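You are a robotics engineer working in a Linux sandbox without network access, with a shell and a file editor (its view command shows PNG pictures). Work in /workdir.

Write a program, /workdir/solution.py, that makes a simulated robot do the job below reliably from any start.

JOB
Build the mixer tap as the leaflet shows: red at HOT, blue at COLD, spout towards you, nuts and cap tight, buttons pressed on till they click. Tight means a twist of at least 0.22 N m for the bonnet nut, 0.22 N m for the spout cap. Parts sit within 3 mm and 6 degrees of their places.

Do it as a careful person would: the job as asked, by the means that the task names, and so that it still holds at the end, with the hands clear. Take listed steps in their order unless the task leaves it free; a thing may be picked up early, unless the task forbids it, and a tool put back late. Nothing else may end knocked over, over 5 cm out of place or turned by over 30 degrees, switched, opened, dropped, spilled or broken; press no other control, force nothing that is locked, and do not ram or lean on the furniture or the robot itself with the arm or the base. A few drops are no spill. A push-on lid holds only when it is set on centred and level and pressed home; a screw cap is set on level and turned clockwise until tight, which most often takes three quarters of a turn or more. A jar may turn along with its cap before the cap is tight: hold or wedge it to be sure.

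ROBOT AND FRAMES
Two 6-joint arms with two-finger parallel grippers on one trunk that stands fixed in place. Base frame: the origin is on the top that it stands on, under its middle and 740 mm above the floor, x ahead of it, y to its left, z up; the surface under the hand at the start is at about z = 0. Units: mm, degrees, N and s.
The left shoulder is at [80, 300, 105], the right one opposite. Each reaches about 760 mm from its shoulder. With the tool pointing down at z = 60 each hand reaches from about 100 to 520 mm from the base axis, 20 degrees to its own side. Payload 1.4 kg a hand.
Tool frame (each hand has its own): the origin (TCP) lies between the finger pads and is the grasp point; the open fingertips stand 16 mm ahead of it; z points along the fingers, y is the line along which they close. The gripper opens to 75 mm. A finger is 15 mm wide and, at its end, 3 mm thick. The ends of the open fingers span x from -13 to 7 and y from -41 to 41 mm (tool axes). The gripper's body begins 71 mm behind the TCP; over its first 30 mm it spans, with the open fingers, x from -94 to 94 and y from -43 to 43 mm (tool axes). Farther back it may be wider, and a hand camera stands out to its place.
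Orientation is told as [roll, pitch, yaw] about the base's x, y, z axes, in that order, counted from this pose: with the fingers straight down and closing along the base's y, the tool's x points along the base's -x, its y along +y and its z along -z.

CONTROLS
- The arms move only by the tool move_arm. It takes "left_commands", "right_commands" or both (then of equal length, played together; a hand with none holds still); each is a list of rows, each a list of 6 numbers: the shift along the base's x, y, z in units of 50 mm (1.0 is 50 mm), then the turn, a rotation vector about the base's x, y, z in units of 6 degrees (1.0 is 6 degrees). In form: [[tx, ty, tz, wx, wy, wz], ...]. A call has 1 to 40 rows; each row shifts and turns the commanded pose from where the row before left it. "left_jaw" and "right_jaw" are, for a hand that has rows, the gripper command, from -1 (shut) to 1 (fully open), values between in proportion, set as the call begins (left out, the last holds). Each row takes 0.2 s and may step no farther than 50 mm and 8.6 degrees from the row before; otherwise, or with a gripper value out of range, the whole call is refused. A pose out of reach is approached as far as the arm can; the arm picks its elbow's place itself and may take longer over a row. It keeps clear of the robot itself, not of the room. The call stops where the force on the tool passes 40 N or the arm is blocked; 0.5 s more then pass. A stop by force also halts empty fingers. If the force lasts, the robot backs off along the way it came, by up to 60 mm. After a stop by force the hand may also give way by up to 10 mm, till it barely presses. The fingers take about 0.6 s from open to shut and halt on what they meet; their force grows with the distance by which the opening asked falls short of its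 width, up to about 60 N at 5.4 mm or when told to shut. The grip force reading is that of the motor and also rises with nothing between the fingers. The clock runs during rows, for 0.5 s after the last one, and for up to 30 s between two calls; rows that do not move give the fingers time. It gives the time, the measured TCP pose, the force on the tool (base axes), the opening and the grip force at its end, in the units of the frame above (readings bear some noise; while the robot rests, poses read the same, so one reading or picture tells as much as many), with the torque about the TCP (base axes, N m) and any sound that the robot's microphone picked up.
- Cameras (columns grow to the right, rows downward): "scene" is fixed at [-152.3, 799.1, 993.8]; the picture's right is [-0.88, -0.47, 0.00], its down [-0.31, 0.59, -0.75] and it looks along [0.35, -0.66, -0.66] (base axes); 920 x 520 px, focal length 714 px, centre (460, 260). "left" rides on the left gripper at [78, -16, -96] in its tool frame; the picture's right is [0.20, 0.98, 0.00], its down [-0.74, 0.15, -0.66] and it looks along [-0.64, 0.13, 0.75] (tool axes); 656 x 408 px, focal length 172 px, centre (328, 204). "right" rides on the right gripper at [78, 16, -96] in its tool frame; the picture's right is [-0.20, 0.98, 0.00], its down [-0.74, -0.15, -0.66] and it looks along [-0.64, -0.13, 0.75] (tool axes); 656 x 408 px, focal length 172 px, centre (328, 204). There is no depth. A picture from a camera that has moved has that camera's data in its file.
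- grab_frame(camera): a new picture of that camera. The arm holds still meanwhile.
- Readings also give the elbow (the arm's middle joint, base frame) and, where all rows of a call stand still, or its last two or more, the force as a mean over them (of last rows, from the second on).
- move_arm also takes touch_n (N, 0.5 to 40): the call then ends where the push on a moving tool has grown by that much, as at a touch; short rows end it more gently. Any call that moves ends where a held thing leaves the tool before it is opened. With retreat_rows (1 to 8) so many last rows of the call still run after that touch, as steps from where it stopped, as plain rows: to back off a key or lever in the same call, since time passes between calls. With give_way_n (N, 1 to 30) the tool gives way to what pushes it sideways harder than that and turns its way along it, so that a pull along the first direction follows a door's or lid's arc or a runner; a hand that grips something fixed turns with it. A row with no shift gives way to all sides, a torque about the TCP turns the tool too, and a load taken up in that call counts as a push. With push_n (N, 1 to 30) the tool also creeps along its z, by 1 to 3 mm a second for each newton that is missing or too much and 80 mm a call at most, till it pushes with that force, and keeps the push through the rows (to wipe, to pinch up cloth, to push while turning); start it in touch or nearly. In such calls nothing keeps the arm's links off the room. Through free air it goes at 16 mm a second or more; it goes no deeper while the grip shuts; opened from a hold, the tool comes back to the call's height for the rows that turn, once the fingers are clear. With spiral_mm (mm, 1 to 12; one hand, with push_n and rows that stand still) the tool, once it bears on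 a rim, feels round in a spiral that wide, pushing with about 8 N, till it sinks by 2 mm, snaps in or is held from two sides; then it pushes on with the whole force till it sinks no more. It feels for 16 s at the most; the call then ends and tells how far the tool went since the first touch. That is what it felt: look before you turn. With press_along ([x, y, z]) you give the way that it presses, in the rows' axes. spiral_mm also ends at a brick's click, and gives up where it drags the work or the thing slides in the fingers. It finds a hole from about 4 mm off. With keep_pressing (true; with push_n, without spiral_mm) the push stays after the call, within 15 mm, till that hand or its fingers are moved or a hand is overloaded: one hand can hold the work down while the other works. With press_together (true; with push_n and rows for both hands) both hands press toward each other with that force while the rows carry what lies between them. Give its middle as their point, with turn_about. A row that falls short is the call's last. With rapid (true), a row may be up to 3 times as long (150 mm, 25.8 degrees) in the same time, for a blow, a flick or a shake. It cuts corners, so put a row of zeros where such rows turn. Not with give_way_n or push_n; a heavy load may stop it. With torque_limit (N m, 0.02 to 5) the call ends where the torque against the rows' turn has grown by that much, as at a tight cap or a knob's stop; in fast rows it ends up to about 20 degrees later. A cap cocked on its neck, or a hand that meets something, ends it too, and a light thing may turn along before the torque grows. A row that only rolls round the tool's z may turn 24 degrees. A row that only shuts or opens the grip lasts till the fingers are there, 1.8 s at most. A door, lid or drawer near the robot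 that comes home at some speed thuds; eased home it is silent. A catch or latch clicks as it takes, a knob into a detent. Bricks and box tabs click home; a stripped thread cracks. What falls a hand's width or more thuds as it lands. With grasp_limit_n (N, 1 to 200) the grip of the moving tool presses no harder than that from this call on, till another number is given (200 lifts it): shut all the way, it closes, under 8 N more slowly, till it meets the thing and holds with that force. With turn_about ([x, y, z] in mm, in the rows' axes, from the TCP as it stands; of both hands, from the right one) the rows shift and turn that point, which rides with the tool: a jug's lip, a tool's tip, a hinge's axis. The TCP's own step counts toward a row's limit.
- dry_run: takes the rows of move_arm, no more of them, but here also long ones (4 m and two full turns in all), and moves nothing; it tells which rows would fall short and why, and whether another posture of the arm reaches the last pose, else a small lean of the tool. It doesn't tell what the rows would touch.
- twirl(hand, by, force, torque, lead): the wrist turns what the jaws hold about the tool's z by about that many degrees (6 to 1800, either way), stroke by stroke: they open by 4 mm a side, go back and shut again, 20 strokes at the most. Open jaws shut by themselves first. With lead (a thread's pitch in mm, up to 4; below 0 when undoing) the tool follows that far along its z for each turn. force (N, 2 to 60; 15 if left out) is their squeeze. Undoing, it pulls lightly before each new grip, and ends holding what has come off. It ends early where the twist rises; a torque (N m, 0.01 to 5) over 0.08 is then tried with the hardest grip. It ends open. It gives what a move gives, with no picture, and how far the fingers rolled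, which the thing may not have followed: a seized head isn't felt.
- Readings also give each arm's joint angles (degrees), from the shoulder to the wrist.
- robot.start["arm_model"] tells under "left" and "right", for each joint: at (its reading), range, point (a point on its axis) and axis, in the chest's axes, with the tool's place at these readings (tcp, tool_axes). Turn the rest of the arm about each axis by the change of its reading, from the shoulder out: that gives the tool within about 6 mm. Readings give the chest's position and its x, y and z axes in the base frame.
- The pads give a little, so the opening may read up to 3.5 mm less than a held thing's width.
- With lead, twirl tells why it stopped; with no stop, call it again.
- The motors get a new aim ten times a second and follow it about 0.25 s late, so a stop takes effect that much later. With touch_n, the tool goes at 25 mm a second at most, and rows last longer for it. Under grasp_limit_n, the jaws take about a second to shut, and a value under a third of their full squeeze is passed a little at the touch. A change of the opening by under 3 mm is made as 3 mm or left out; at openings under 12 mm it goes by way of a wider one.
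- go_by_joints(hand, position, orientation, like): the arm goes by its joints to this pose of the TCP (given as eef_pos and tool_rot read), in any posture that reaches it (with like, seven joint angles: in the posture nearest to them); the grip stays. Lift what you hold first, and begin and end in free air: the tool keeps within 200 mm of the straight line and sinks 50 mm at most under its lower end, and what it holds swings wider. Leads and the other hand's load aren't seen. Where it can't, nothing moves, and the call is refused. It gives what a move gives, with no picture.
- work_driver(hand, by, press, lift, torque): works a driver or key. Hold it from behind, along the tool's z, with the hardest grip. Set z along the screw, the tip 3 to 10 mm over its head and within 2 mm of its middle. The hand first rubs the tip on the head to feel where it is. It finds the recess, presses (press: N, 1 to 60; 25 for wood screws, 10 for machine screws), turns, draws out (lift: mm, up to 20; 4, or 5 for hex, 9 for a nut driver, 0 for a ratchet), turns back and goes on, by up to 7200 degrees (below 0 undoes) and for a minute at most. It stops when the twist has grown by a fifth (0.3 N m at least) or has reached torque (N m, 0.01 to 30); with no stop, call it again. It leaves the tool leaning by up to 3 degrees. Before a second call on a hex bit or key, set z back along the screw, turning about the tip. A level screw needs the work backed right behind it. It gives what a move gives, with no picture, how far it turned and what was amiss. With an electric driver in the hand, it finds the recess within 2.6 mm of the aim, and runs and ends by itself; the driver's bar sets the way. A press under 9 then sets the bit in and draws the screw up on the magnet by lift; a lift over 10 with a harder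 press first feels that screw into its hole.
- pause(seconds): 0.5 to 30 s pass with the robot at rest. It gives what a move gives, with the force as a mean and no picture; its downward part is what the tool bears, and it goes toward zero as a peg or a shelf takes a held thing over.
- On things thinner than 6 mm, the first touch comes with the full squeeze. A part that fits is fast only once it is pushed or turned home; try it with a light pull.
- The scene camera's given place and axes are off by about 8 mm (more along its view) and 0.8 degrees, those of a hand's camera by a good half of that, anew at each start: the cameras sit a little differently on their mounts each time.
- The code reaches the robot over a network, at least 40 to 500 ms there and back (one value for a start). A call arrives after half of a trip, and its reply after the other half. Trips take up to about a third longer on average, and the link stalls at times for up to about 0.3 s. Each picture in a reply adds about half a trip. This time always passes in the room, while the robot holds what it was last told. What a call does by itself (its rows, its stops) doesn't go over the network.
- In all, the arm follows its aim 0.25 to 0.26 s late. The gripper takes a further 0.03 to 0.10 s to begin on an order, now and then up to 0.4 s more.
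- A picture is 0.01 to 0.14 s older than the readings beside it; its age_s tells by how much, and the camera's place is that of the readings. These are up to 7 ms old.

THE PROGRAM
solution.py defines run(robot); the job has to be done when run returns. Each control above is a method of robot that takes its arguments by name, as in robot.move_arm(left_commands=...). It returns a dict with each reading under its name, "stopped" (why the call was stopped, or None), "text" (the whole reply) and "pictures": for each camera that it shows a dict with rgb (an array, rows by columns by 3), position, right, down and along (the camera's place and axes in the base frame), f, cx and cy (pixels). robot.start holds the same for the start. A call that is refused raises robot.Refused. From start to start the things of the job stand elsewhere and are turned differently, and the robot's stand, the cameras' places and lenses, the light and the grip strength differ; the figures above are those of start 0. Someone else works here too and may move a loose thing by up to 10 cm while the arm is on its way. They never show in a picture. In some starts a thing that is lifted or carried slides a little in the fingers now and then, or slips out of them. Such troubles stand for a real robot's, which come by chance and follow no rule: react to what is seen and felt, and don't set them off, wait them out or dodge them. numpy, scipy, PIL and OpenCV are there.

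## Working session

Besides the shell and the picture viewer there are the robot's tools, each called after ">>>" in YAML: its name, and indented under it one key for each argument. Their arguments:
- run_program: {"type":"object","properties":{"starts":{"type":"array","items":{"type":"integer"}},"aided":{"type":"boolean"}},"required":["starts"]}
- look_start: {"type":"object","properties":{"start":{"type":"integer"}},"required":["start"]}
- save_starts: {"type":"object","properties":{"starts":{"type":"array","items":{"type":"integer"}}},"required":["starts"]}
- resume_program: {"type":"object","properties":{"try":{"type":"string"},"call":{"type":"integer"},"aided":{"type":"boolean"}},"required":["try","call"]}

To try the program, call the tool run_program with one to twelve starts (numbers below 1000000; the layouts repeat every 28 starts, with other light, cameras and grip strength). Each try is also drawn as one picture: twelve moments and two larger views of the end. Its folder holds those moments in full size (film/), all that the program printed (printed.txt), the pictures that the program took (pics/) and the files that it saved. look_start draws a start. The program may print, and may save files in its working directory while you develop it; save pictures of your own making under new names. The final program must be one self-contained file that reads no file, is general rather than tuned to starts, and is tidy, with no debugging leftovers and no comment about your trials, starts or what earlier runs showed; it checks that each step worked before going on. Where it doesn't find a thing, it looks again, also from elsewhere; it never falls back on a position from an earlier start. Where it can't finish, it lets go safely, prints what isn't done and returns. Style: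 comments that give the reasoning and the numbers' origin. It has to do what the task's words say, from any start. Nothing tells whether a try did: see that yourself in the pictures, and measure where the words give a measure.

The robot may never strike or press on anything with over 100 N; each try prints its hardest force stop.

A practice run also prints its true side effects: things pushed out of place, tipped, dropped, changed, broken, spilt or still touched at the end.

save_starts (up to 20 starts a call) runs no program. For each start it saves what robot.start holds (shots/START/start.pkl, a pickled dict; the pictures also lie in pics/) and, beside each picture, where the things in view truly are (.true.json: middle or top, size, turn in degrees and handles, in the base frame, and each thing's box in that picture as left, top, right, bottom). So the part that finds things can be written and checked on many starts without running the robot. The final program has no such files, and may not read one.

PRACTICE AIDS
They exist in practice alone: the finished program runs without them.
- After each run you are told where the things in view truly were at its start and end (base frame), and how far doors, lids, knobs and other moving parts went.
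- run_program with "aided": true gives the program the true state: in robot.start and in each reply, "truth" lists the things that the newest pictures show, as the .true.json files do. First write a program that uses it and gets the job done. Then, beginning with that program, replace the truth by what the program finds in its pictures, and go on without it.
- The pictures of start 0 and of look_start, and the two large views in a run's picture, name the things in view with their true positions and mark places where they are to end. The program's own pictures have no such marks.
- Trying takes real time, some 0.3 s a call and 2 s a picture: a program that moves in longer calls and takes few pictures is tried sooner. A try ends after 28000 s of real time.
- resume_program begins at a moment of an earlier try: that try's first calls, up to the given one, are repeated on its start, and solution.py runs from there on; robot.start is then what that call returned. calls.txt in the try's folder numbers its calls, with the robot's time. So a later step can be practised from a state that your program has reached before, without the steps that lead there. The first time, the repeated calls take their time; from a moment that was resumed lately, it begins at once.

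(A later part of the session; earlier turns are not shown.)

```bash
cd /workdir && cat src/60_job.py
```

```text
# ---------------------------------------------------------------------------- the job

class Kind(NamedTuple):
    """How a kind of part is found, held and mounted; lengths in mm."""
    stands: float    # height of its foot as it is laid out
    width: float     # between the fingers
    tips: float      # height of the fingertips over its foot: low to hold it, high to let it in
    lean: int        # degrees that the hand may lean and still push it home without tilting it
    gates: tuple     # heights of its foot at which it meets a post or a stem
    lowest: float = 0       # and at which the fingers can take it no farther
    headings: tuple = (0,)  # to try in the search; a round part needs but one


STEM_TOP = 113
LONG, POINTED = tuple(range(0, 180, 4)), tuple(range(0, 360, 4))
KINDS = {  # in the order of the search: large and plain things first
    "base plate": Kind(14, 55, -3, 25, (MIDDLE_TOP, SIDE_TOP), 34.5, LONG),
    "deck cover": Kind(0, 58, 4, 25, (MIDDLE_TOP, SIDE_TOP), 0, LONG),
    "spout": Kind(8, 41, 4, 30, (MIDDLE_TOP,), 0, POINTED),
    "bell cover": Kind(0, 51, 8, 25, (STEM_TOP, 80)),
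    "tap knob": Kind(0, 43, 5, 20, (STEM_TOP,)),
    "spout cap": Kind(0, 40, 3, 20, (MIDDLE_TOP,), MIDDLE_TOP - 3),
    "bonnet nut": Kind(0, 39, 2.5, 15, (STEM_TOP, STEM_TOP - 10, SIDE_TOP), SIDE_TOP - 3),
    "bearing ring": Kind(0, 41, 1.5, 20, (MIDDLE_TOP,)),
    "hot cartridge": Kind(6, 10, 34, 10, (SIDE_TOP,)),
    "cold cartridge": Kind(6, 10, 34, 10, (SIDE_TOP,)),
    "diverter": Kind(6, 15, 16, 10, (MIDDLE_TOP,), 95),
    "hot button": Kind(0, 20, 2.5, 10, (STEM_TOP,)),
    "cold button": Kind(0, 20, 2.5, 10, (STEM_TOP,)),
    "valve seat": Kind(0, 19, 4.5, 10, (SIDE_TOP,), 70.7),
}
SCREWED = ("bonnet nut", "spout cap")

# The leaflet's steps: the part, its post and the height of its foot when it is home.
HOT, MIDDLE, COLD = PITCH, 0.0, -PITCH
LEAFLET = [("base plate", MIDDLE, BOARD), ("deck cover", MIDDLE, 35.3),
           ("valve seat", HOT, 38), ("valve seat", COLD, 38),
           ("hot cartridge", HOT, 48), ("cold cartridge", COLD, 48),
           ("bonnet nut", HOT, 65.8), ("bonnet nut", COLD, 65.8),
           ("bell cover", HOT, 51), ("bell cover", COLD, 51),
           ("tap knob", HOT, 84), ("tap knob", COLD, 84),
           ("hot button", HOT, 108.5), ("cold button", COLD, 108.5),
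           ("diverter", MIDDLE, 80.5), ("bearing ring", MIDDLE, 51), ("spout", MIDDLE, 59),
           ("bearing ring", MIDDLE, 92), ("spout cap", MIDDLE, 100)]

# Places (x, y, z), yaws and leans from which the hands' cameras cover the table, well above
# the tallest post; the last of each is where that hand waits while the other one works.
ROUNDS = {
    "right": [((330, -200, 155), 0, 5), ((330, -90, 155), 45, 8), ((400, -20, 150), 25, 25),
              ((220, -60, 150), 20, 0), ((190, -220, 150), 10, 0), ((210, -370, 150), -20, 0),
              ((340, -370, 150), -15, 5), ((450, -340, 150), -10, 20), ((430, -190, 155), 10, 20),
              ((230, -300, 160), 0, 3)],
    "left": [((470, 170, 140), -10, 20), ((330, 200, 140), 0, 5), ((300, 60, 140), -50, 10),
             ((200, 190, 140), -10, 0), ((210, 410, 165), 30, 3)],
}


class Plan(NamedTuple):
    cost: float
    lean: float
    take: float  # the hand's yaw as it takes the part
    put: float   # and as it sets it down


def grasp_pose(kind, p, yaw, lean):
    """The tool's pose for holding a part that stands at p, with the pads' last 5 mm on its axis."""
    R = attitude(yaw, lean)
    tips = max(kind.tips, 1 - p[2])
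    height = tips + 5 * np.cos(lean * RAD) + 7 * abs(np.sin(lean * RAD))  # a tip is 14 mm wide
    return p + height * UP - 11 * R[:, 2], R


def hover(part):
    """How far above its grasp the hand has its fingertips clear of the part."""
    cloud = part.shape.cloud
    return cloud[np.linalg.norm(cloud[:, :2], axis=1) < 35, 2].max() - KINDS[part.name].tips + 8


class Job:
    def __init__(self, robot):
        self.scene = Scene()
        self.right, self.left = (Arm(robot, self.scene, name) for name in ("right", "left"))
        self.body = self.scene.add("body", SHAPES["body"], swell=0)
        self.body.loose = False
        self.parts = [self.scene.add(name, SHAPES[name]) for name, _, _ in LEAFLET]
        self.spout = next(part for part in self.parts if part.name == "spout")
        self.ground = None

    # ------------------------------------------------------------------------ looking round

    def standing(self, but=None):
        return [thing for thing in self.scene.known() if thing.hand is None and thing is not but]

    def obstacles(self, but=None, apart_from=None):
        return Obstacles(relief(self.standing(but), self.ground, apart_from))

    def around(self, part):
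        """What the hand has to keep clear of as it takes a part; the spout's own tube counts."""
        return self.obstacles(None, part.p) if part.name == "spout" else self.obstacles(part)

    def survey(self):
        scene, views = self.scene, []
        for arm in (self.right, self.left):
            arm.go(arm.line(np.r_[arm.p[:2] - (15, 0), 150], attitude(0, 8), 30), rest=0)
            for place, yaw, lean in ROUNDS[arm.name]:
                arm.go(arm.line(np.array(place, float), attitude(yaw, lean), 35), rest=3)
                views.append(arm.look())
                if self.body.p is None:
                    self.find_body(views[-1])
            if self.body.p is None:
                raise Trouble("the tap's body is not to be seen")
        scene.pin(self.body)
        for _ in range(2):  # each part that is found places the cameras better for the rest
            self.review(views)
            search = Search(scene, views)
            for name in KINDS:
                for part in self.parts:
                    if part.name == name and part.p is None:
                        self.find(part, search, (KINDS[name].stands,))
            scene.props = [Thing("prop", PROPS[part.name], part.p, part.R)
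                           for part in self.standing() if part.name in PROPS]
        self.ground = furniture(search, self.standing() + scene.props)

    def review(self, views):
        """Fits the scene to earlier pictures once more."""
        for view in views:
            self.scene.absorb(view)
        for arm in (self.right, self.left):
            arm.note(arm.reply)

    def find_body(self, view):
        """The red and the blue label tell roughly where the body is; its edges do the rest."""
        headings = [turn(angle * UP) for angle in range(-45, 46, 3)]
        found = Search(self.scene, [view]).by_colour(self.body.shape, 0, headings, 1.0)
        if found and found[0][0] > 0.6:
            self.scene.put(self.body, *found[0][1:], (25, 25, 0, 0, 0, 6))
            self.scene.absorb(view)

    def find(self, part, search, heights):
        attitudes = [turn(angle * UP) for angle in KINDS[part.name].headings]
        taken = relief(self.standing(part))
        found = [guess for z in heights for guess in search.candidates(part.shape, z, attitudes, taken < z + 3)]
        found = [guess for guess in found if guess[0] > 0.45 and guess[1] > 0.33]
        if found:
            self.scene.put(part, *max(found, key=lambda guess: guess[0] * guess[1] ** 2)[2:], (2, 2, 0.2, 0, 0, 1))
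        return part.p is not None

    def seek(self, part):
        """Looks for a part from several sides round where it was lost, then all over the table."""
        near, part.sought = part.last_place, True
        arm = self.right if near[1] < 130 else self.left
        out = (near - arm.chain.points[0]) * (1, 1, 0)
        above = arm.chain.points[0] * (1, 1, 0) + np.clip(np.linalg.norm(out), 170, 400) * unit(out) + 150 * UP
        close = [(arm, above, arm.bearing(near) + yaw, 20) for yaw in (0, 50, -50)]
        far = [(hand, np.array(place, float), yaw, lean) for hand in (self.right, self.left)
               for place, yaw, lean in ROUNDS[hand.name]]
        views = []
        for arm, place, yaw, lean in close + far:
            R = attitude(yaw, lean)
            if not arm.reaches(place, R, 1) or self.obstacles().clearance(hand_cloud(arm.side, 75) @ R.T + place) < 5:
                continue
            try:
                self.travel(arm, place, R, 75)
            except Trouble as trouble:
                print(f"Leaving out a viewpoint: {trouble}.")
                continue
            views.append(arm.look())
            if len(views) > 1 and self.find(part, Search(self.scene, views), {0, KINDS[part.name].stands}):
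                return self.review(views)

    def watch(self, arm):
        """Takes a picture, and gives up the place of any loose part near by that it doesn't show."""
        view = arm.look()
        gone = [thing for thing, marks in view.sight.items()
                if thing.loose and thing.hand is None and thing.support < 0.27
                and len(marks) > 20 and np.linalg.norm(thing.p - view.eye) < 300]
        for thing in gone:
            thing.lose()
        if gone:
            raise Trouble(f"the {gone[0].name} is not where it was")

    def confirm(self, arm, part):
        self.watch(arm)
        if (part.support or 0) < 0.35:
            part.lose()
            raise Trouble(f"the {part.name} is not where it should be")

    # ------------------------------------------------------------------------ planning

    @staticmethod
    def holds(arm, part, p, rise, yaws, lean, obstacles):
        """Cost and yaw of the best way for the hand to fit round a part at p, coming from above."""
        kind, options = KINDS[part.name], []
        opening = min(75, kind.width + 10)
        for yaw in yaws:
            at, R = grasp_pose(kind, p, yaw, lean)
            room = obstacles.clearance(hand_cloud(arm.side, opening) @ R.T + at)
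            failures = sum(np.linalg.norm((p - place)[:2]) < 15 and abs(wrapped(yaw - failed)) < 20
                           for place, failed in part.tried)
            if room >= 0:
                options.append((60 / (room + 1.5) + abs(wrapped(yaw - arm.bearing(p))) / 20 + 5 * failures, yaw))
        for cost, yaw in sorted(options):
            at, R = grasp_pose(kind, p, yaw, lean)
            if all(arm.reaches(at + up * UP, R, 3, opening) for up in (0, rise)):
                return cost, yaw
        return None

    def plan(self, arm, part, p, R, rise, most):
        """The cheapest way for a hand that leans at most so far to take a part and set it down
        at the pose p, R, coming from so many mm above."""
        headings, best = KINDS[part.name].headings, None
        here, there = self.around(part), self.obstacles(part, p)
        if headings == (0,):
            choices = [(range(-120, 151, 15), range(-120, 151, 15))]
        elif headings == LONG:
            choices = [([heading(part.R) + by], [heading(R) + end + by]) for by in (90, -90) for end in (0, 180)]
        else:
            choices = [([heading(part.R) + by], [heading(R) + by]) for by in range(-40, 41, 10)]
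        for lean in sorted(range(-min(most, 20), most + 1, 5), key=abs):
            if best and best.cost < abs(lean) / 2 + 7:
                break
            for takes, puts in choices:
                take = self.holds(arm, part, part.p, hover(part), takes, lean, here)
                put = take and self.holds(arm, part, p, rise, puts, lean, there)
                if put and (best is None or take[0] + put[0] + abs(lean) / 2 < best.cost):
                    best = Plan(take[0] + put[0] + abs(lean) / 2, lean, take[1], put[1])
        return best

    def relay_spot(self, part):
        """A clear spot for a part on the table between the two arms."""
        free = (relief(self.standing(part), self.ground) == 0).astype(np.uint8)
        room = cv2.distanceTransform(free, cv2.DIST_L2, 5) * CELL
        cloud = (part.shape.cloud @ part.pose()[1].T)[:, :2] / CELL
        tightest = np.full_like(room, 35)
        for x, y in cv2.convexHull(cloud.astype(np.int32))[:, 0].tolist() + [(0, 0)]:
            tightest = np.minimum(tightest, np.roll(room, (-x, -y), (0, 1)))
        merit = tightest - 100 * (tightest < 5) - 0.2 * np.linalg.norm(GRID - (240, 0), axis=2)
        return np.r_[GRID[np.unravel_index(merit.argmax(), merit.shape)], 0]

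    # ------------------------------------------------------------------------ taking

    def travel(self, arm, p, R, opening=None):
        self.park(self.left if arm is self.right else self.right)
        arm.go(arm.route(p, R, self.obstacles(), opening), opening=opening)

    def park(self, arm):
        place, yaw, lean = ROUNDS[arm.name][-1]
        if np.linalg.norm(arm.p - place) > 25:
            arm.go(arm.route(np.array(place, float), attitude(yaw, lean), self.obstacles()))

    def approach(self, arm, part, lean, yaw):
        """Brings the open fingers down round a part, steering by the pictures."""
        kind = KINDS[part.name]
        part.tried.append((part.p, yaw))
        yaw -= heading(part.R)

        def pose(up=0.0):
            p, R = grasp_pose(kind, part.p, yaw + heading(part.R), lean)
            return p + up * UP, R

        top, room = hover(part), self.around(part)
        for spare in (22, 16, 10):
            opening = min(75, kind.width + spare)
            if room.clearance(hand_cloud(arm.side, opening) @ pose()[1].T + pose()[0]) >= 5:
                break
        self.travel(arm, *pose(top), opening)
        self.confirm(arm, part)
        arm.settle(*pose(top), within=spare / 4 - 1, tries=2)
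        arm.go(arm.line(*pose(2.5), 10))
        self.confirm(arm, part)
        arm.settle(*pose(), within=0.8)

    def take(self, arm, part, lean, yaw):
        kind = KINDS[part.name]
        self.approach(arm, part, lean, yaw)
        opening = arm.opening
        arm.send([], rest=5, opening=0, grasp_limit_n=200 if part.name == "spout" else 40)
        if abs(arm.opening + 1.5 - kind.width) > 4:  # the pads give by about 1.5 mm
            arm.send([], rest=4, opening=opening)
            raise Trouble(f"the fingers did not close on the {part.name}")
        # The pads centre the part and square it to themselves.
        p, R = (part.p - arm.p) @ arm.R, arm.R.T @ part.R
        R = aligning(R[:, 2], R[:, 2] * (1, 0, 1)) @ R
        if kind.headings == LONG:
            R = aligning(R[:, 0], np.array([0, np.sign(R[1, 0]), 0])) @ R
        arm.load, arm.gripped, arm.taken_from = part, arm.opening, (part.p, part.R, yaw, lean)
        self.scene.put(part, p * (1, 0, 1), R, (1, 0.4, 0.6, 0.5, 1.5, 0.7), arm)
        part.firm = 0
        arm.rise(15, rest=1)
        arm.look()
        part.firm = max(part.support or 0, 0.5)

    @staticmethod
    def over(arm, yaw, lean, p, R):
        """The tool's pose that brings the part it holds to the pose p, R."""
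        part, tool = arm.load, attitude(yaw, lean)
        tool = aligning(tool @ part.R[:, 2], UP) @ tool
        if KINDS[part.name].headings != (0,):
            off = wrapped(heading(R) - heading(tool @ part.R))
            tool = turn(wrapped(2 * off) / 2 * UP) @ tool
        return p - tool @ part.p, tool

    def let_go(self, arm, p, spread):
        """Opens the fingers; the part comes to stand upright at p."""
        part, arm.load = arm.load, None
        self.scene.put(part, p, turn(heading(part.pose()[1]) * UP), spread)
        arm.send([], rest=4, opening=min(75, KINDS[part.name].width + 10))

    @staticmethod
    def withdraw(arm, part):
        tips = (arm.p + 16 * arm.R[:, 2])[2]
        arm.rise(max(8, part.p[2] + KINDS[part.name].tips + hover(part) + 2 - tips))

    def set_down(self, arm, p, R, yaw, lean):
        part = arm.load
        self.travel(arm, *self.over(arm, yaw, lean, p + 12 * UP, R))
        arm.look()
        arm.settle(*self.over(arm, yaw, lean, p + 6 * UP, R), within=1.5, tries=2)
        arm.touch(*self.over(arm, yaw, lean, p - 2 * UP, R), 6)
        self.let_go(arm, np.r_[part.pose()[0][:2], p[2]], (2, 2, 0.2, 0, 0, 1))
        self.withdraw(arm, part)
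        self.confirm(arm, part)

    def relay(self, part):
        """Moves a part to where the right hand can take it well."""
        spot, most = self.relay_spot(part), min(40, KINDS[part.name].lean + 25)
        plans = [(self.plan(arm, part, spot, part.R, 15, most), arm) for arm in (self.left, self.right)]
        plans = [(plan, arm) for plan, arm in plans if plan]
        if not plans:
            raise Trouble(f"neither hand can take the {part.name}")
        (plan, arm), R = min(plans, key=lambda pair: pair[0]), part.R
        self.take(arm, part, plan.lean, plan.take)
        self.set_down(arm, spot, R, plan.put, plan.lean)

    # ------------------------------------------------------------------------ mounting

    def insert(self, axis, depth, yaw, lean):
        """Threads the part in the right hand on to its post and takes it down to a height."""
        arm, part = self.right, self.right.load
        kind, clicks = KINDS[part.name], arm.clicks

        def pose(z):
            return self.over(arm, yaw, lean, axis + z * UP, self.body.R)

        def foot():
            return part.pose()[0] - axis

        def align(z):
            for _ in range(3):
                if np.linalg.norm(foot()[:2]) < 0.5 and foot()[2] < z + 4:
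                    break
                arm.settle(*pose(z), within=0.4, tries=2)
                arm.look()

        def arrived(gate, end):
            arm.look()
            return arm.clicks > clicks or foot()[2] < end + min(4, (gate - end) / 2)

        part.tried.append((axis, yaw))
        self.travel(arm, *pose(kind.gates[0] + 9))
        arm.look()
        for gate, end in zip(kind.gates, [gate + 4 for gate in kind.gates[1:]] + [depth]):
            # Where something bears the part at the end, aim past it: the arm gives by 3 N a mm.
            beyond = 4 * (end == depth and (depth != kind.lowest or part.name in SCREWED))
            for _ in range(4):
                align(gate + 3)
                arm.touch(*pose(end - beyond), 10)
                if arrived(gate, end):
                    break
                if part.name != "valve seat" or foot()[2] > gate - 1:
                    arm.push(10, 3, spiral_mm=3)
                    if arrived(gate, end):
                        break
                arm.go(arm.line(*pose(gate + 4), 6))
                arm.look()
            else:
                arm.go(arm.line(*pose(kind.gates[0] + 9), 6))
                raise Trouble(f"the {part.name} does not go down its post")

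    def place(self, part, axis, home):
        """Takes a part and leaves it on its post."""
        kind, arm = KINDS[part.name], self.right
        depth = max(home, kind.lowest)
        goal = axis + depth * UP, self.body.R, kind.gates[0] + 9 - depth, kind.lean
        plan = self.plan(arm, part, *goal)
        if not self.spout.loose and self.covered(part) < 90 and (plan is None or plan.cost > 30):
            side = np.sign((part.p - axis) @ self.body.R[:, 1])
            self.swivel(heading(self.body.R) + 45 * side)
            plan = self.plan(arm, part, *goal)
        if plan is None:
            self.relay(part)
            plan = self.plan(arm, part, *goal)
        if plan is None:
            raise Trouble(f"the hand finds no way to mount the {part.name}")
        self.take(arm, part, plan.lean, plan.take)
        self.insert(axis, depth, plan.put, plan.lean)
        rests = part.pose()[0][2] if part.name in SCREWED else home
        self.let_go(arm, axis + rests * UP, (0.5, 0.5, 1.5, 0.7, 0.7, 1.5 * (kind.headings != (0,))))
        part.loose = False
        self.withdraw(arm, part)
        if part.name != "valve seat":  # that drops out of sight; the cartridge's height will tell
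            self.confirm(arm, part)

    def tighten(self, part, axis, home):
        """Turns until the twist passes 0.35 N m twice running: 0.22 and a margin for the friction."""
        arm, kind, tight = self.right, KINDS[part.name], 0
        hold = self.holds(arm, part, part.p, hover(part), range(-30, 91, 15), 0, self.around(part))
        self.approach(arm, part, 0, hold[1] if hold else 0)
        for _ in range(9):
            # The hand sinks a little with each stroke, so it begins high.
            arm.settle(*grasp_pose(kind, axis + (part.p[2] + 1.5) * UP, heading(arm.R), 0), within=0.8)
            reply = arm.call("twirl", hand=arm.name, by=90 if tight else 360, force=25, torque=0.35, lead=2)
            arm.lose_step()
            tight = (tight + 1) * ("torque asked" in reply["text"])
            self.scene.put(part, axis + max(home, part.p[2] - 2 * (not tight)) * UP, np.eye(3),
                           (0.5, 0.5, 1.5, 0.5, 0.5, 0))
            arm.look()
            if tight == 2:
                return self.withdraw(arm, part)
        raise Trouble(f"the {part.name} does not get tight")

    def press(self, part, clicks):
        """Presses a button home with the shut fingertips, harder if it hasn't clicked."""
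        arm = self.right
        R = attitude(heading(arm.R), 5)

        def pose(z):
            return part.p + z * UP - 16 * R[:, 2], R

        arm.send([], rest=5, opening=0, grasp_limit_n=15)
        for force in (20, 30):
            arm.look()
            arm.settle(*pose(15))
            arm.touch(*pose(7), 4)
            arm.push(force, 8)
            arm.go(arm.line(*pose(24), 5))
            if arm.clicks > clicks:
                break
        else:
            print(f"The {part.name} was pressed with {force} N, but no click was heard.")
        arm.send([], rest=4, opening=50)
        self.confirm(arm, part)

    def swivel(self, goal):
        """Turns the mounted spout to a heading, its tube loosely between the fingers."""
        arm, spout = self.right, self.spout

        def pose(angle, up=0.0):
            R = turn(angle * UP)
            return spout.p + R @ (-110, 0, 58 + up), attitude(angle)  # the tips 5 mm under the tube's middle

        self.travel(arm, *pose(heading(spout.R), 25), 40)
        self.confirm(arm, spout)
        begin = heading(spout.R)
        arm.go(arm.line(*pose(begin), 8))
        arm.send([], rest=5, opening=19.5)
        arm.go([pose(angle) for angle in np.linspace(begin, goal, int(abs(goal - begin) / 3) + 3)[1:]])
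        arm.settle(*pose(goal))
        self.scene.put(spout, spout.p, turn(goal * UP), (0.5, 0.5, 0.5, 0.5, 0.5, 2))
        arm.send([], rest=4, opening=40)
        arm.rise(25)
        self.confirm(arm, spout)

    def straighten(self):
        """Makes the mounted spout point to the front, to a third of the 6 degrees allowed."""
        spout, front = self.spout, heading(self.body.R)
        for _ in range(3):
            self.travel(self.right, spout.p + spout.R @ (-110, 0, 85), attitude(heading(spout.R)), 40)
            self.confirm(self.right, spout)
            if abs(wrapped(heading(spout.R) - front)) < 2:
                return
            self.swivel(front)
        raise Trouble("the spout does not stay to the front")

    def mount(self, part, post, home):
        axis, clicks = self.body.p + self.body.R @ (0, post, 0), self.right.clicks
        if part.loose:
            self.place(part, axis, home)
        if part.name == "spout cap":
            self.straighten()
        if part.name in SCREWED:
            self.tighten(part, axis, home)
        if "button" in part.name:
            self.press(part, clicks)
        if abs(part.p[2] - home) > 2.5:
            print(f"The {part.name} sits {part.p[2] - home:.1f} mm too high.")

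    def recover(self):
        """Empties both hands after a trouble: a part goes back, but not into its tight holder."""
        for arm in (self.right, self.left):
            if arm.load:
                p, R, yaw, lean = arm.taken_from
                if p[2] > 1 and KINDS[arm.load.name].headings == (0,):
                    p, yaw = self.relay_spot(arm.load), 60 * arm.side
                self.set_down(arm, p, R, yaw, lean)

    def do(self, part, post, home):
        for _ in range(8):
            try:
                self.recover()
                for other in self.parts:
                    if other.p is None and (other is part or not other.sought):
                        self.seek(other)
                if part.p is None:
                    raise Trouble(f"the {part.name} is nowhere to be seen")
                return self.mount(part, post, home)
            except Trouble as trouble:
                print(f"Trouble: {trouble}.")
        raise Trouble(f"the {part.name} could not be mounted")

    def finish(self):
        self.straighten()
        self.park(self.right)

    def covered(self, part):
        """How near a part lies to the line of the mounted spout; less is more in its way."""
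        hub = self.body.p
        return np.inf if part.p is None else distance(part.p[None], hub, hub + self.body.R @ (-160, 0, 0))

    def build(self):
        self.survey()
        for step, (name, post, home) in enumerate(LEAFLET):
            # Of two like parts, the one that the spout would cover goes first.
            self.do(min((part for part in self.parts if part.name == name and part.loose), key=self.covered), post, home)
        self.finish()


def run(robot):
    Job(robot).build()
```

```bash
cd /workdir && cat src/50_arm.py src/40_room.py
```

```text
# ---------------------------------------------------------------------------- moving

@lru_cache(None)
def hand_cloud(side, opening):
    camera = Solid([(x, side * y, z) for x in (60, 98) for y in (2, 34) for z in (-125, -78)])
    return np.vstack([hand_shape(side, opening).cloud, camera.surface(10)])


class Arm(Model):
    """Moves the tool to true poses: the model turns them into the readings to aim for."""
    # Degrees by which friction leaves each joint short of its aim.
    FRICTION = np.array([0.1, 0.1, 0.1, 0.4, 0.5, 0.45])
    # dry_run objects where the hand comes this near to the shoulder's axis or to the upper arm's.
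    SHOULDER, UPPER_ARM = 52, 22

    def __init__(self, robot, scene, name):
        super().__init__(scene, robot.start, name)
        self.robot, self.scene = robot, scene
        self.order = self.read  # the pose last commanded; rows are steps from it
        self.in_step = False    # whether that is known exactly: a stop leaves it anywhere near
        self.load = self.gripped = self.taken_from = None
        self.clicks = 0
        self.reply = robot.start

    def bearing(self, p):
        x, y, _ = p - self.chain.points[0]
        return np.arctan2(y, x) / RAD

    def joints_for(self, p, R, margin):
        """The joint readings at which the tool truly has this pose; None if out of reach."""
        tilt, shift = self.stand()
        bearing = self.bearing(p)
        seed = np.array([bearing, 20, 75, 65, 90, wrapped(bearing - heading(R))])
        q, reached = self.chain.inverse(tilt.T @ (p - shift), tilt.T @ R, seed)
        q = q - self.bent(q - self.bent(q)[0])[0]
        return q if reached and self.chain.margin(q) > margin and q[2] > 15 else None

    def reaches(self, p, R, margin, opening=75):
        """Whether a pose is within the joints' ranges and keeps the hand off the arm itself."""
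        q = self.joints_for(p, R, margin)
        if q is None:
            return False
        at, tool, _, (_, shoulder, elbow, *_) = self.chain.forward(q)
        points = hand_cloud(self.side, opening) @ tool.T + at
        return (distance(points, shoulder * (1, 1, 0), shoulder) > self.SHOULDER
                and distance(points, shoulder, elbow) > self.UPPER_ARM)

    def call(self, control, **arguments):
        self.reply = getattr(self.robot, control)(**arguments)
        self.note(self.reply)
        self.listen(self.reply)
        return self.reply

    def listen(self, reply):
        sounds = [line for line in reply["text"].splitlines() if "heard" in line]
        self.clicks += any("snap" in line or "click" in line for line in sounds)

    def lose_step(self):
        self.order, self.in_step = self.read, False

    def send(self, poses, rest=2, opening=None, **options):
        """Commands a list of poses, one a row, then rests for some rows; tells what stopped it."""
        rows, (p, R) = [], self.order
        for next_p, next_R in poses:
            step = np.r_[(next_p - p) / 50, turn_of(next_R @ R.T) / 6]
            count = int(max(np.linalg.norm(step[:3]), np.linalg.norm(step[3:]) * 6 / 8.4) / 0.98) + 1
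            rows += [(step / count).tolist()] * count
            p, R = next_p, next_R
        rows += [[0.0] * 6] * rest
        if opening is not None:
            options[self.name + "_jaw"] = float(np.clip(opening / 37.5 - 1, -1, 1))
        for first in range(0, len(rows), 40):
            reply = self.call("move_arm", **{self.name + "_commands": rows[first:first + 40]}, **options)
            stopped = reply["stopped"] or ("out of reach" if "out of reach" in reply["text"] else None)
            if self.load and ("left the tool" in reply["text"] or self.opening < self.gripped / 2):
                part, self.load = self.load, None
                part.lose()
                self.lose_step()
                raise Trouble(f"the {part.name} slipped out of the fingers")
            if stopped:
                self.lose_step()
                return stopped
        self.order = p, R
        return None

    def follow(self, poses, rest=2, **options):
        """Goes through true poses, leading each joint by its friction."""
        last, orders = self.q, []
        for p, R in poses:
            q = self.joints_for(p, R, margin=-2)
            if q is None:
                raise Trouble(f"the {self.name} hand cannot reach {p.round()}")
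            if np.abs(q - last).max() > 1e-6 or not orders:
                lead = self.FRICTION * np.tanh((q - last) / 0.15)
            ordered = np.clip(q + lead, *(self.chain.limits + (0.3, -0.3)).T)
            orders.append(self.chain.forward(ordered)[:2])
            last = q
        return self.send(orders, rest, **options)

    def go(self, poses, **options):
        """Follows poses through free air; where the arm ends up then tells what was commanded."""
        stopped = self.follow(poses, **options)
        if stopped:
            raise Trouble(f"the {self.name} hand was stopped on its way ({stopped})")
        missed = self.q - self.joints_for(*poses[-1], margin=-9)
        ordered = self.chain.inverse(*self.order, self.q)[0]
        self.order = self.chain.forward(ordered + missed * (0.3 if self.in_step else 0.9))[:2]
        self.in_step = True

    def rise(self, height, rest=2):
        self.go(self.line(self.p + height * UP, self.R, min(10, height / 2.5)), rest=rest)

    def touch(self, p, R, force):
        """Goes slowly towards a pose until the push on the tool has grown by so many N."""
        step = min(5, np.linalg.norm(p - self.p) / 4 + 0.5)
        return self.follow(self.line(p, R, step), touch_n=force) is not None

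    def push(self, force, rows, **options):
        """Presses straight down; the arm's own control then decides what is commanded."""
        self.send([], rest=rows, push_n=force, press_along=[0, 0, -1], **options)
        self.lose_step()

    def settle(self, p, R, within=0.5, tries=3):
        """Corrects the pose until the fingertips are near enough to it."""
        for _ in range(tries):
            off = self.p - p + 12 * (self.R - R)[:, 2]
            if np.linalg.norm(off * (1, 1, 0.6)) < within:
                break
            self.go(self.line(p, R, 15))

    def line(self, p, R, step, start=None):
        """Poses on the straight way to a pose, step mm or a quarter as many degrees apart."""
        p0, R0 = start or (self.p, self.R)
        spin = turn_of(R @ R0.T)
        count = int(max(np.linalg.norm(p - p0), 4 * np.linalg.norm(spin)) / step) + 1
        return [(p0 + (p - p0) * k / count, turn(spin * k / count) @ R0) for k in range(1, count + 1)]

    def route(self, p, R, obstacles, opening=None):
        """Up, across above the obstacles, and down to a pose; if need be, on a bow away from the walls."""
        opening = min(75, 2 * np.ceil(max(self.opening, opening or 0) / 2))
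        yaws = [self.bearing(at) + wrapped(heading(axes) - self.bearing(at))
                for at, axes in ((self.p, self.R), (p, R))]
        first, last = turn(-yaws[0] * UP) @ self.R, turn(-yaws[1] * UP) @ R
        spin = turn_of(last @ first.T)
        length = max(np.linalg.norm((p - self.p)[:2]), 4 * abs(yaws[1] - yaws[0]), 4 * np.linalg.norm(spin))
        inwards = ((290, -150 * self.side, 0) - (p + self.p) / 2) * (1, 1, 0)
        for bow in (0, 40, 80, 130):
            shares = np.linspace(0, 1, int((length + 2 * bow) / 14) + 2)[:, None]
            places = self.p + (p - self.p) * shares + bow * np.sin(np.pi * shares) * unit(inwards)
            levels = [turn((yaws[0] + (yaws[1] - yaws[0]) * s) * UP) @ turn(spin * s) @ first
                      for s in shares[:, 0]]
            poses = self.crossing(places, levels, obstacles, opening)
            if poses:
                # A pose that is given twice lets the lagging arm catch up at a corner.
                up = self.line(np.r_[self.p[:2], poses[0][0][2]], poses[0][1], 25)
                return up + up[-1:] + poses[2:-1:2] + poses[-1:] * 2 + self.line(p, R, 20, poses[-1])
        raise Trouble(f"the {self.name} hand finds no way to {p.round()}")

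    def crossing(self, places, levels, obstacles, opening):
        """Lifts poses clear of the obstacles, or gives None. Where the wrist cannot point down
        at that height, the hand leans outwards."""
        cloud = hand_cloud(self.side, opening)
        if self.load:
            cloud = np.vstack([cloud, self.load.shape.cloud @ self.load.R.T + self.load.p])
        bearings = [turn(self.bearing(at) * UP) for at in places]
        apart = np.abs(np.subtract.outer(*[np.arange(len(places))] * 2))
        leans = np.zeros(len(places))
        for _ in range(14):
            axes = [turn(-lean * way[:, 1]) @ level for way, level, lean in zip(bearings, levels, leans)]
            needs, kept = [], []
            for at, tool, way in zip(places, axes, bearings):
                points = cloud @ tool.T + at
                lifts = [lift for lift in obstacles.lifts(points) if lift < 200]  # more is a wall
                beside = np.linalg.norm((points - self.chain.points[0] - 20 * way[:, 0])[:, :2], axis=1)
                over = 107 + np.sqrt(np.maximum((self.SHOULDER + 2) ** 2 - beside ** 2, 0)) - points[:, 2]
                # At least 45 mm up: a part that was moved unnoticed is lower than that.
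                needs.append(at[2] + max(*lifts, *over[beside < self.SHOULDER + 2], 45 - points[:, 2].min(), -999))
                kept.append(len(lifts))
            if min(kept) < max(1, min(3, kept[0], kept[-1])) and min(kept[1:]) < 3:
                return None
            needs = cv2.dilate(np.array(needs), np.ones((5, 1))).ravel()
            needs[0], needs[-1] = max(needs[0], places[0, 2]), max(needs[-1], places[-1, 2])
            tops = np.minimum(np.maximum.accumulate(needs), np.maximum.accumulate(needs[::-1])[::-1])
            poses = [(np.r_[at[:2], top], tool) for at, top, tool in zip(places, tops, axes)]
            short = np.array([self.joints_for(*pose, margin=0.5) is None for pose in poses])
            if not short.any():
                return poses if all(self.reaches(*pose, 0, opening) for pose in poses[2:-2]) else None
            leans = np.max(leans + 4 * short - 3 * apart, 1)
        return None

    def look(self):
        reply = self.robot.grab_frame(camera=self.name)
        self.listen(reply)
        view = View(self, reply["pictures"][self.name])
        nudge = 0.4 * (view.tcp - self.read[0])  # each reading has its own noise, so only in part
        self.bias, self.read = self.bias + nudge, (self.read[0] + nudge, self.read[1])
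        self.scene.absorb(view)
        return view


# ---------------------------------------------------------------------------- obstacles

def outline(points):
    """The cells' polygon under some points, as OpenCV draws it with four fraction bits."""
    return cv2.convexHull(((points[:, :2] - CORNER) / CELL * 16)[:, ::-1].round().astype(np.int32))


def disc(radius):
    cells = np.arange(-int(radius / CELL), int(radius / CELL) + 1) * CELL
    return (np.hypot(*np.meshgrid(cells, cells)) <= radius + 0.5).astype(np.uint8)


def relief(things, ground=None, apart_from=None):
    """The height of the things' tops over each cell, but for solids near an upright axis."""
    heights = np.zeros(GRID.shape[:2], np.float32) if ground is None else ground.copy()
    lumps = [solid.corners @ thing.R.T + thing.p for thing in things for solid in thing.shape.solids]
    drawn = np.zeros_like(heights)
    for corners in sorted(lumps, key=lambda corners: corners[:, 2].max()):
        if apart_from is None or np.linalg.norm(corners[:, :2] - apart_from[:2], axis=1).max() > 33:
            cv2.fillConvexPoly(drawn, outline(corners), float(corners[:, 2].max()), shift=4)
    return np.maximum(heights, drawn)


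def furniture(search, things):
    """Heights of all that is not a part: wherever no picture shows the table's wood."""
    looks = list(search.looks("wood", 0))
    seen = sum(weight > 0.03 for _, weight in looks)
    wood = np.max([share * (weight > 0.03) for share, weight in looks], 0) > 0.4
    wood = cv2.morphologyEx(wood.astype(np.uint8), cv2.MORPH_CLOSE, disc(3)) > 0
    parts = cv2.dilate(relief(things), disc(14)) > 0
    other = cv2.morphologyEx((~wood & ~parts & (seen > 0)).astype(np.uint8), cv2.MORPH_OPEN, disc(5))
    heights = 40 * other.astype(np.float32)  # the pads and plates that lie about are lower
    # Walls stand 10 mm beyond the table's right and back edges.
    right = YS[np.argmax(wood[(XS > 130) & (XS < 480)].mean(0) > 0.4)]
    back = XS[::-1][np.argmax(wood[::-1, (YS > 130) & (YS < 330)].mean(1) > 0.4)]
    heights[(GRID[..., 0] > back) | (GRID[..., 1] < right)] = 0
    heights[(GRID[..., 0] > back + 10) | (GRID[..., 1] < right - 10)] = 900
    # The leaflet covers the table from its foot to the back, and leans back by 0.64 mm a mm.
    covered = ~wood[(XS > back - 90) & (XS < back - 30)]
    span = cv2.morphologyEx((covered.mean(0) > 0.8).astype(np.uint8), cv2.MORPH_OPEN, np.ones((80, 1)))
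    span = (span.ravel() > 0) & (YS > right) & (YS < 250)
    if span.any():
        foot = XS[::-1][np.argmax(wood[::-1, span].mean(1) > 0.5)]
        slope = np.clip(8 + (XS - foot) / 0.64, 0, 270) * (XS > foot)
        heights[:, span] = np.maximum(heights[:, span] * (XS <= foot)[:, None], slope[:, None])
    for y in (300, -300):  # the arms' own bases; Arm.reaches keeps clear of what is higher
        heights[np.linalg.norm(GRID - (60, y), axis=2) < 42] = 60
    return relief(search.scene.props, heights)


class Obstacles:
    """A height map, grown by several margins, that clouds of points are tried against."""
    MARGINS = (0, 2, 5, 9, 15)

    def __init__(self, heights):
        self.heights = heights
        grown = [cv2.dilate(heights, disc(margin)) for margin in self.MARGINS]
        self.grown = np.array([np.where(h > 0, h + margin * 0.7, -50) for h, margin in zip(grown, self.MARGINS)])

    def lifts(self, points):
        """For each margin: how far the points would have to rise to keep it."""
        cells = np.clip(((points[:, :2] - CORNER) / CELL).round().astype(int), 0, (len(XS) - 1, len(YS) - 1))
        return (self.grown[:, cells[:, 0], cells[:, 1]] - points[:, 2]).max(1)

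    def clearance(self, points):
        """The widest margin that the points keep, or -1 if they touch something."""
        return max([-1] + [m for m, lift in zip(self.MARGINS, self.lifts(points)) if lift <= 0])
```

```bash
cd /workdir && cat src/10_base.py src/20_shapes.py src/25_parts.py
```

```text
"""Builds the mixer tap of the leaflet."""
from functools import cached_property, lru_cache
from typing import NamedTuple

import cv2
import numpy as np
from scipy.spatial import ConvexHull
from scipy.spatial.transform import Rotation

UP = np.array([0.0, 0.0, 1.0])
RAD = np.pi / 180
TOOL_DOWN = np.diag([-1.0, 1.0, -1.0])  # the tool's axes at roll = pitch = yaw = 0
JOINTS = [0, 1, 3, 4, 5, 6]             # the third of the seven listed joints never moves


class Trouble(Exception):
    """A step did not work; the message says what is amiss."""


def turn(degrees):
    """The matrix of a rotation vector given in degrees."""
    angle = np.linalg.norm(degrees)
    if angle < 1e-9:
        return np.eye(3)
    x, y, z = np.asarray(degrees) / angle
    k = np.array([[0, -z, y], [z, 0, -x], [-y, x, 0]])
    return np.eye(3) + np.sin(angle * RAD) * k + (1 - np.cos(angle * RAD)) * k @ k


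def turn_of(matrix):
    return Rotation.from_matrix(matrix).as_rotvec(degrees=True)


def unit(vector):
    return vector / (np.linalg.norm(vector) + 1e-9)


def distance(points, a, b):
    """The least distance of some points from the straight line between a and b."""
    shares = np.clip((points - a) @ (b - a) / ((b - a) @ (b - a)), 0, 1)
    return np.linalg.norm(points - a - shares[:, None] * (b - a), axis=1).min()


def aligning(a, b):
    """The least rotation that takes the direction a to the direction b."""
    axis = np.cross(a, b)
    size = np.linalg.norm(axis)
    angle = np.arctan2(size, np.dot(a, b)) / RAD
    return turn(axis / size * angle if size > 1e-9 else [angle, 0, 0])


def attitude(yaw, lean=0.0):
    """Tool axes: fingers down, leaning about their closing line (tips away from the camera)."""
    return turn(yaw * UP) @ turn([0, -lean, 0]) @ TOOL_DOWN


def heading(axes):
    """Yaw of a frame's y axis, which for the tool is its closing line."""
    return np.arctan2(-axes[0, 1], axes[1, 1]) / RAD


def wrapped(degrees):
    return (degrees + 180) % 360 - 180


def twists(axes, points):
    """6 x n: the motions (shift at the origin, spin) of one degree about each axis."""
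    spin = np.asarray(axes) * RAD
    return np.hstack([np.cross(points, spin), spin]).T


def free_twists(point, axes=np.eye(3)):
    """6 x 6: shifts of 1 mm along the axes, then turns of one degree about them."""
    return np.hstack([np.vstack([axes, np.zeros((3, 3))]), twists(axes.T, point)])


class Chain:
    """The arm as its motors believe it to be (robot.start["arm_model"])."""

    def __init__(self, model, chest):
        self.home = np.array(model["at"])[JOINTS]
        self.limits = np.array(model["range"])[JOINTS]
        self.points = np.array(model["point"])[JOINTS] + chest
        axes = np.array(model["axis"])[JOINTS]
        self.axes = axes / np.linalg.norm(axes, axis=1)[:, None]
        self.tcp = np.array(model["tcp"]) + chest
        self.tool = Rotation.from_matrix(np.array(model["tool_axes"]).T).as_matrix()

    def forward(self, q):
        """TCP, tool axes, and each joint's axis and a point on it."""
        spin, shift = np.eye(3), np.zeros(3)
        axes, points = np.empty((6, 3)), np.empty((6, 3))
        for i in range(6):
            axes[i], points[i] = spin @ self.axes[i], spin @ self.points[i] + shift
            spin = spin @ turn(self.axes[i] * (q[i] - self.home[i]))
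            shift = points[i] - spin @ self.points[i]
        return spin @ self.tcp + shift, spin @ self.tool, axes, points

    def inverse(self, p, R, q):
        """Joint angles for a pose by damped Newton steps from q, and whether they reach it."""
        for _ in range(30):
            at, tool, axes, points = self.forward(q)
            error = np.r_[p - at, 3 * turn_of(R @ tool.T)]  # a degree weighs as 3 mm
            if np.linalg.norm(error) < 0.02:
                return q, True
            jacobian = np.vstack([np.cross(axes, at - points).T * RAD, 3 * axes.T])
            step = np.linalg.solve(jacobian.T @ jacobian + 0.003 * np.eye(6), jacobian.T @ error)
            q = q + step * min(1.0, 25 / np.abs(step).max())
        return q, False

    def margin(self, q):
        """Degrees to the nearest end stop."""
        return min((q - self.limits[:, 0]).min(), (self.limits[:, 1] - q).min())


# ---------------------------------------------------------------------------- shapes

class Solid:
    """A convex lump that hides what lies behind it and stands in the hand's way."""

    def __init__(self, corners):
        self.corners = np.array(corners, float)
        self.hull = ConvexHull(self.corners)
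        self.planes = np.unique(self.hull.equations.round(4), axis=0)
        self.middle = self.corners.mean(0)
        self.radius = np.linalg.norm(self.corners - self.middle, axis=1).max()

    def surface(self, step=7):
        """Points all over the lump, about so many mm apart."""
        points = []
        for triangle in self.corners[self.hull.simplices]:
            n = int(np.ptp(triangle, axis=0).max() / step * 1.5) + 1
            shares = [(i, j, n - i - j) for i in range(n + 1) for j in range(n + 1 - i)]
            points.append(np.array(shares) @ triangle / n)
        points = np.vstack(points)
        kept = np.unique(np.floor(points / step), axis=0, return_index=True)[1]
        return np.vstack([self.corners, points[kept]])

    def hides(self, points, eye, grow):
        """Which lines of sight pass through the lump when it is grown by so many mm each."""
        rays, aim = eye - points, self.middle - eye
        miss = aim @ aim - (rays @ aim) ** 2 / (rays * rays).sum(1)
        near = np.flatnonzero(miss < (self.radius + 3) ** 2)
        hidden = np.zeros(len(points), bool)
        if len(near):
            normals = self.planes[:, :3].T
            slope = rays[near] @ normals + 1e-9
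            cut = (grow[near, None] - self.planes[:, 3] - points[near] @ normals) / slope
            enter = np.where(slope < 0, cut, 0).max(1)
            hidden[near] = np.maximum(enter, 0) < np.where(slope > 0, cut, 1).min(1)
        return hidden


def circle(radius, z, x=0.0, y=0.0, count=16, arc=(0, 360)):
    angles = (arc[0] + (arc[1] - arc[0]) * (np.arange(count) + 0.5) / count) * RAD
    return np.c_[x + radius * np.cos(angles), y + radius * np.sin(angles), np.full(count, z)]


class Shape:
    """A thing's edges, solids and colours in its own frame, z up from its foot.

    Edges of one patch number lie close together, so that a small error of the camera's
    pose shifts them in the picture as one; patch -1 serves only for the last, fine fit."""

    def __init__(self):
        self.marks = np.zeros((0, 7))  # point, tangent and patch of each edge sample
        self.rods, self.solids, self.skin = [], [], []

    def mark(self, points, tangents, patch):
        rows = np.c_[points, np.broadcast_to(tangents, points.shape), np.full(len(points), patch)]
        self.marks = np.vstack([self.marks, rows])
        return self

    def line(self, a, b, patch=-1, step=5):
        a, b = np.array(a, float), np.array(b, float)
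        length = np.linalg.norm(b - a)
        shares = np.linspace(0, 1, max(3, round(length / step)) + 2)[1:-1, None]
        return self.mark(a + (b - a) * shares, (b - a) / length, patch)

    def rim(self, radius, z, x=0.0, y=0.0, patch=0, arc=(0, 360)):
        count = max(4, round((6 + 1.5 * round(radius)) * (arc[1] - arc[0]) / 360))
        points = circle(radius, z, x, y, count, arc)
        return self.mark(points, np.cross(UP, points - (x, y, z)) / radius, patch)

    def rod(self, a, b, radius, end_radius=None, patch=0, outline=True):
        """A cylinder or cone; where its outline lies depends on the eye."""
        a, b = np.array(a, float), np.array(b, float)
        end_radius = end_radius or radius
        if outline:
            self.rods.append((a, b, radius, end_radius, patch))
        ring = circle(1, 0) @ aligning(UP, b - a).T
        return self.solid(np.vstack([a + radius * ring, b + end_radius * ring]))

    def drum(self, radius, foot, top, top_radius=None, x=0.0, y=0.0, patch=0, outline=True):
        return self.rod((x, y, foot), (x, y, top), radius, top_radius, patch, outline)

    def solid(self, corners):
        self.solids.append(Solid(corners))
        return self

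    def box(self, xs, ys, zs):
        return self.solid([(x, y, z) for x in xs for y in ys for z in zs])

    def paint(self, colour, points, weight=1.0):
        """These points have that colour; with a weight below zero, they have not."""
        self.skin += [(colour, np.array(point, float), weight / len(points)) for point in points]
        return self

    @cached_property
    def middle(self):
        return self.marks[:, :3].mean(0)

    @cached_property
    def size(self):
        return np.linalg.norm(self.marks[:, :3] - self.middle, axis=1).mean()

    @cached_property
    def cloud(self):
        return np.vstack([solid.surface(7 if solid.radius < 80 else 12) for solid in self.solids])

    def edges(self, eye):
        """The edge samples as seen from a point of the thing's frame, hidden ones too."""
        found = [self.marks]
        for a, b, radius, end_radius, patch in self.rods:
            length = np.linalg.norm(b - a)
            axis = (b - a) / length
            level = (eye - a) @ axis
            out = eye - a - level * axis
            gap = np.linalg.norm(out) + 1e-6
            cos = np.clip((radius + (end_radius - radius) * level / length) / gap, -1, 1)
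            shares = np.linspace(0, 1, max(2, round(length / 4)) + 2)[1:-1, None]
            for sin in np.sqrt(1 - cos * cos) * np.array([-1, 1]):
                side = (cos * out + sin * np.cross(axis, out)) / gap
                along = b - a + (end_radius - radius) * side
                steady = np.r_[along / np.linalg.norm(along), patch]
                found.append(np.c_[a + radius * side + shares * along,
                                   np.tile(steady, (len(shares), 1))])
        return np.vstack(found)


@lru_cache(None)
def hand_shape(side, opening):
    """The gripper in its tool frame, measured in its own camera's pictures.

    Each finger is a wedge on a bar, with a straight side towards the camera. The two differ a
    little, and the left gripper is the mirror image of the right one."""
    shape = Shape()
    for sign, (back_low, back_high), shoulder in ((-1, (-11.6, -46.9), (5.1, 24.0, -67.0)),
                                                  (1, (-15.1, -39.4), (7.0, 25.1, -59.0))):
        def at(x, out, z):
            return x, side * sign * (opening / 2 + out), z
        ridge = [at(7.5, 1.4, 15), at(7.2, 6.7, -13.2), at(6.1, 23.0, -49.1), at(*shoulder)]
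        for a, b in zip(ridge, ridge[1:]):
            shape.line(a, b, patch=0 if sign < 0 else 1, step=3)
        shape.line(at(5.7, 0.3, 15.5), at(5.7, 2.3, 15.5), patch=0 if sign < 0 else 1)
        shape.line(at(back_low, 0, 8), at(back_high, 0, -40), patch=0 if sign < 0 else 1)
        back = [at(back_low, 0, 8), at(back_high, 0, -40), at(back_high, 8, -40)]
        tip = [at(x, out, 15.5) for x in (-7, 6.5) for out in (0, 2)]
        shape.solid(tip + back[:1] + ridge[:2] + [at(7, 0, -13), at(-27, 0, -13), at(-27, 4, -13)])
        shape.solid(ridge[1:] + back[1:] + [at(7, 0, -13), at(-27, 0, -13), at(-27, 4, -13),
                                            at(7, 0, -68), at(-70, 0, -68), at(-70, 20, -68)])
        shape.solid([at(x, out, z) for x in (-96, -50) for out in (0, 25) for z in (-54, -70)])
    return shape.box((-94, 8), (-46, 46), (-200, -69))


# The parts' dimensions were measured by fitting these edges to calibrated pictures.
BOARD, SIDE_TOP, MIDDLE_TOP, PITCH = F(30.6), F(74.1), F(108.9), 100.0


def strip(xs, ys, z, counts=(2, 6)):
    return [(x, y, z) for x in np.linspace(*xs, counts[0]) for y in np.linspace(*ys, counts[1])]


def body_shape():
    """The board with its three posts: HOT at +y, the front at -x."""
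    shape, wide, long = Shape(), F(41.2), F(148.6)
    shape.box((-wide, wide), (-long, long), (0, BOARD))
    shape.line((wide, -long, BOARD), (wide, long, BOARD), step=10)
    shape.line((-wide, -long, 0), (-wide, long, 0), step=10)
    outer = F(13.5)
    shape.rim(outer, MIDDLE_TOP).rim(F(7.7), MIDDLE_TOP).drum(F(13.1), BOARD, MIDDLE_TOP, patch=-1)
    near, far, inner, outer = F(-40.2), F(-29.2), F(69.9), F(130.4)
    for patch, sign, colour in ((1, 1, "red"), (4, -1, "blue")):
        y = sign * PITCH
        shape.rim(F(14.6), SIDE_TOP, 0, y, patch).rim(F(9.5), SIDE_TOP, 0, y, patch)
        shape.drum(F(14.1), BOARD, SIDE_TOP, y=y, patch=patch)
        label = [(near, sign * inner, BOARD), (far, sign * inner, BOARD),
                 (far, sign * outer, BOARD), (near, sign * outer, BOARD)]
        for a, b in zip(label, label[1:] + label[:1]):
            shape.line(a, b, patch + 1, step=4)
        shape.rim(F(4.4), BOARD, -31, sign * 139, patch + 1).rim(F(4.4), BOARD, 31, sign * 139, patch + 2)
        shape.line((-wide, sign * long, BOARD), (wide, sign * long, BOARD), patch + 2)
        shape.paint(colour, strip((-38, -32), (sign * 76, sign * 124), BOARD), 0.45)
    return shape.paint("teak", strip((-20, 30), (-55, 55), BOARD), 0.1)


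def plate_shape(colour, half, top, rim, holes):
    """A strip with round ends and a hole for each post."""
    shape = Shape()
    for patch, y in enumerate((0, PITCH, -PITCH)):
        shape.rim(holes[patch > 0], top, 0, y, patch)
    for patch, sign in ((1, 1), (2, -1)):
        shape.rim(rim, top, 0, sign * (half - rim), patch, arc=(90 - 90 * sign, 270 - 90 * sign))
        shape.line((sign * rim, -PITCH, top), (sign * rim, PITCH, top))
    shape.solid(np.vstack([circle(rim, z, 0, y) for z in (0, top) for y in (half - rim, rim - half)]))
    shape.paint(colour, [(0, y, top) for y in (0, PITCH, -PITCH)], -0.3)
    shape.paint(colour, strip((-35, 35), (-110, 110), top) + [(0, 138, top), (0, -138, top)], -0.7)
    return shape.paint(colour, strip((-21, 21), (-110, 110), top, (2, 12)))


def round_shape(colour, radius, top, rim, hole=None, foot=True):
    """An upright cylinder whose top face has the radius rim, and perhaps a hole."""
    shape = Shape().rim(rim, top).drum(radius, 0, top - max(0, radius - rim), outline=top > 12)
    if foot:
        shape.rim(radius, 0)
    if hole:
        shape.rim(hole, top)
    shape.paint(colour, circle(1, top, count=3), -0.3 if hole else 0.3)
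    shape.paint(colour, circle(1.3 * radius + 3, top), -1)
    return shape.paint(colour, circle((rim + (hole or 0)) / 2, top, count=10))


def cartridge_shape(colour):
    radius, shoulder = F(9.5), F(27.6)
    shape = Shape().drum(radius, 0, shoulder).rim(radius, 0).rim(F(9.3), shoulder)
    shape.drum(F(4.7), shoulder, 65).rim(F(5.0), F(65.1))
    return shape.paint(colour, circle(7, shoulder, count=10), 1.3).paint("brass", circle(2, 65), 0.3)


def button_shape(colour):
    """A chamfered cap."""
    radius, brim = F(10.0), F(9.0)
    shape = Shape().rim(radius, brim).rim(F(7.1), 12).rim(F(9.7), 0)
    shape.solid(np.vstack([circle(radius, 0), circle(radius, brim), circle(7.2, 12)]))
    return shape.paint(colour, circle(5, 12, count=10)).paint(colour, circle(15, 12), -1)


def cap_shape():
    """Chrome with a tall chamfer; its side mirrors the table and hardly shows."""
    radius, brim, rim, top = F(20.4), F(13.0), F(17.9), F(19.1)
    shape = Shape().rim(rim, top).rim(radius, brim).rim(radius, 0)
    shape.solid(np.vstack([circle(radius, 0), circle(radius, brim), circle(rim, top)]))
    return shape.paint("pale", circle(9, top, count=10), 1.3).paint("pale", circle(29, top), -1)


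def spout_shape():
    """The hub stands at the origin; the tube runs along -x, where it is to point."""
    top, radius, tube, reach = F(32.6), F(20.4), F(8.9), F(-152.4)
    shape = Shape().rim(radius, top).rim(F(14.2), top).drum(radius, 0, top).rim(F(20.0), 0)
    path = [(-22, 0, F(17.4)), (-70, 0, F(31.8)), (-120, 0, F(51.5)), (-145, 0, F(53.7))]
    for a, b, patch in zip(path, path[1:], (0, 1, 2)):
        shape.rod(a, b, tube, patch=patch)
    shape.drum(F(11.1), 28, 41, x=reach, patch=2).rim(F(11.3), F(39.7), x=reach, patch=2, arc=(80, 280))
    shape.paint("pale", [(-50, 0, 33), (-95, 0, 48), (-125, 0, 60), (-140, 0, 60)], 0.4)
    shape.paint("teak", strip((-120, -35), (-20, 20), -2, (6, 2)), 0.4)  # its cradle
    shape.paint("pale", circle(4, top, count=4), -0.5)
    return shape.paint("pale", circle(17, top, count=8), 0.5)


SHAPES = {
    "body": body_shape(),
    "base plate": plate_shape("dark", F(127.6), 5, F(27.2), (F(14.0), F(15.1))),
    "deck cover": plate_shape("pale", F(128.6), 16, F(28.0), (F(14.1), F(15.0))),
    "valve seat": round_shape("dark", F(9.2), 10, F(9.4), F(4.0)),
    "hot cartridge": cartridge_shape("red"),
    "cold cartridge": cartridge_shape("blue"),
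    "bonnet nut": round_shape("brass", F(19.3), 14, F(18.5), F(5.8)),
    "bell cover": round_shape("pale", F(26.0), 33, F(21.1), F(7.4)),
    "tap knob": round_shape("white", F(20.7), 24, F(19.5), F(5.7)),
    "hot button": button_shape("red"),
    "cold button": button_shape("blue"),
    "diverter": round_shape("brass", F(7.5), 29, F(7.5)),
    "bearing ring": round_shape("dark", F(20.4), 8, F(20.6), F(14.0)),
    "spout": spout_shape(),
    "spout cap": cap_shape(),
}

# What some parts are laid out on, in the part's frame; it stays behind as an obstacle.
PROPS = {
    "base plate": Shape().box((-21, 21), (-58, 58), (-14, 0)),
    "spout": Shape().box((-172, 23), (-22, 22), (-8, 0)).box((-170, -136), (-19, 19), (0, 28)),
    **dict.fromkeys(("hot cartridge", "cold cartridge", "diverter"), Shape().drum(30, -6, 11)),
}
```

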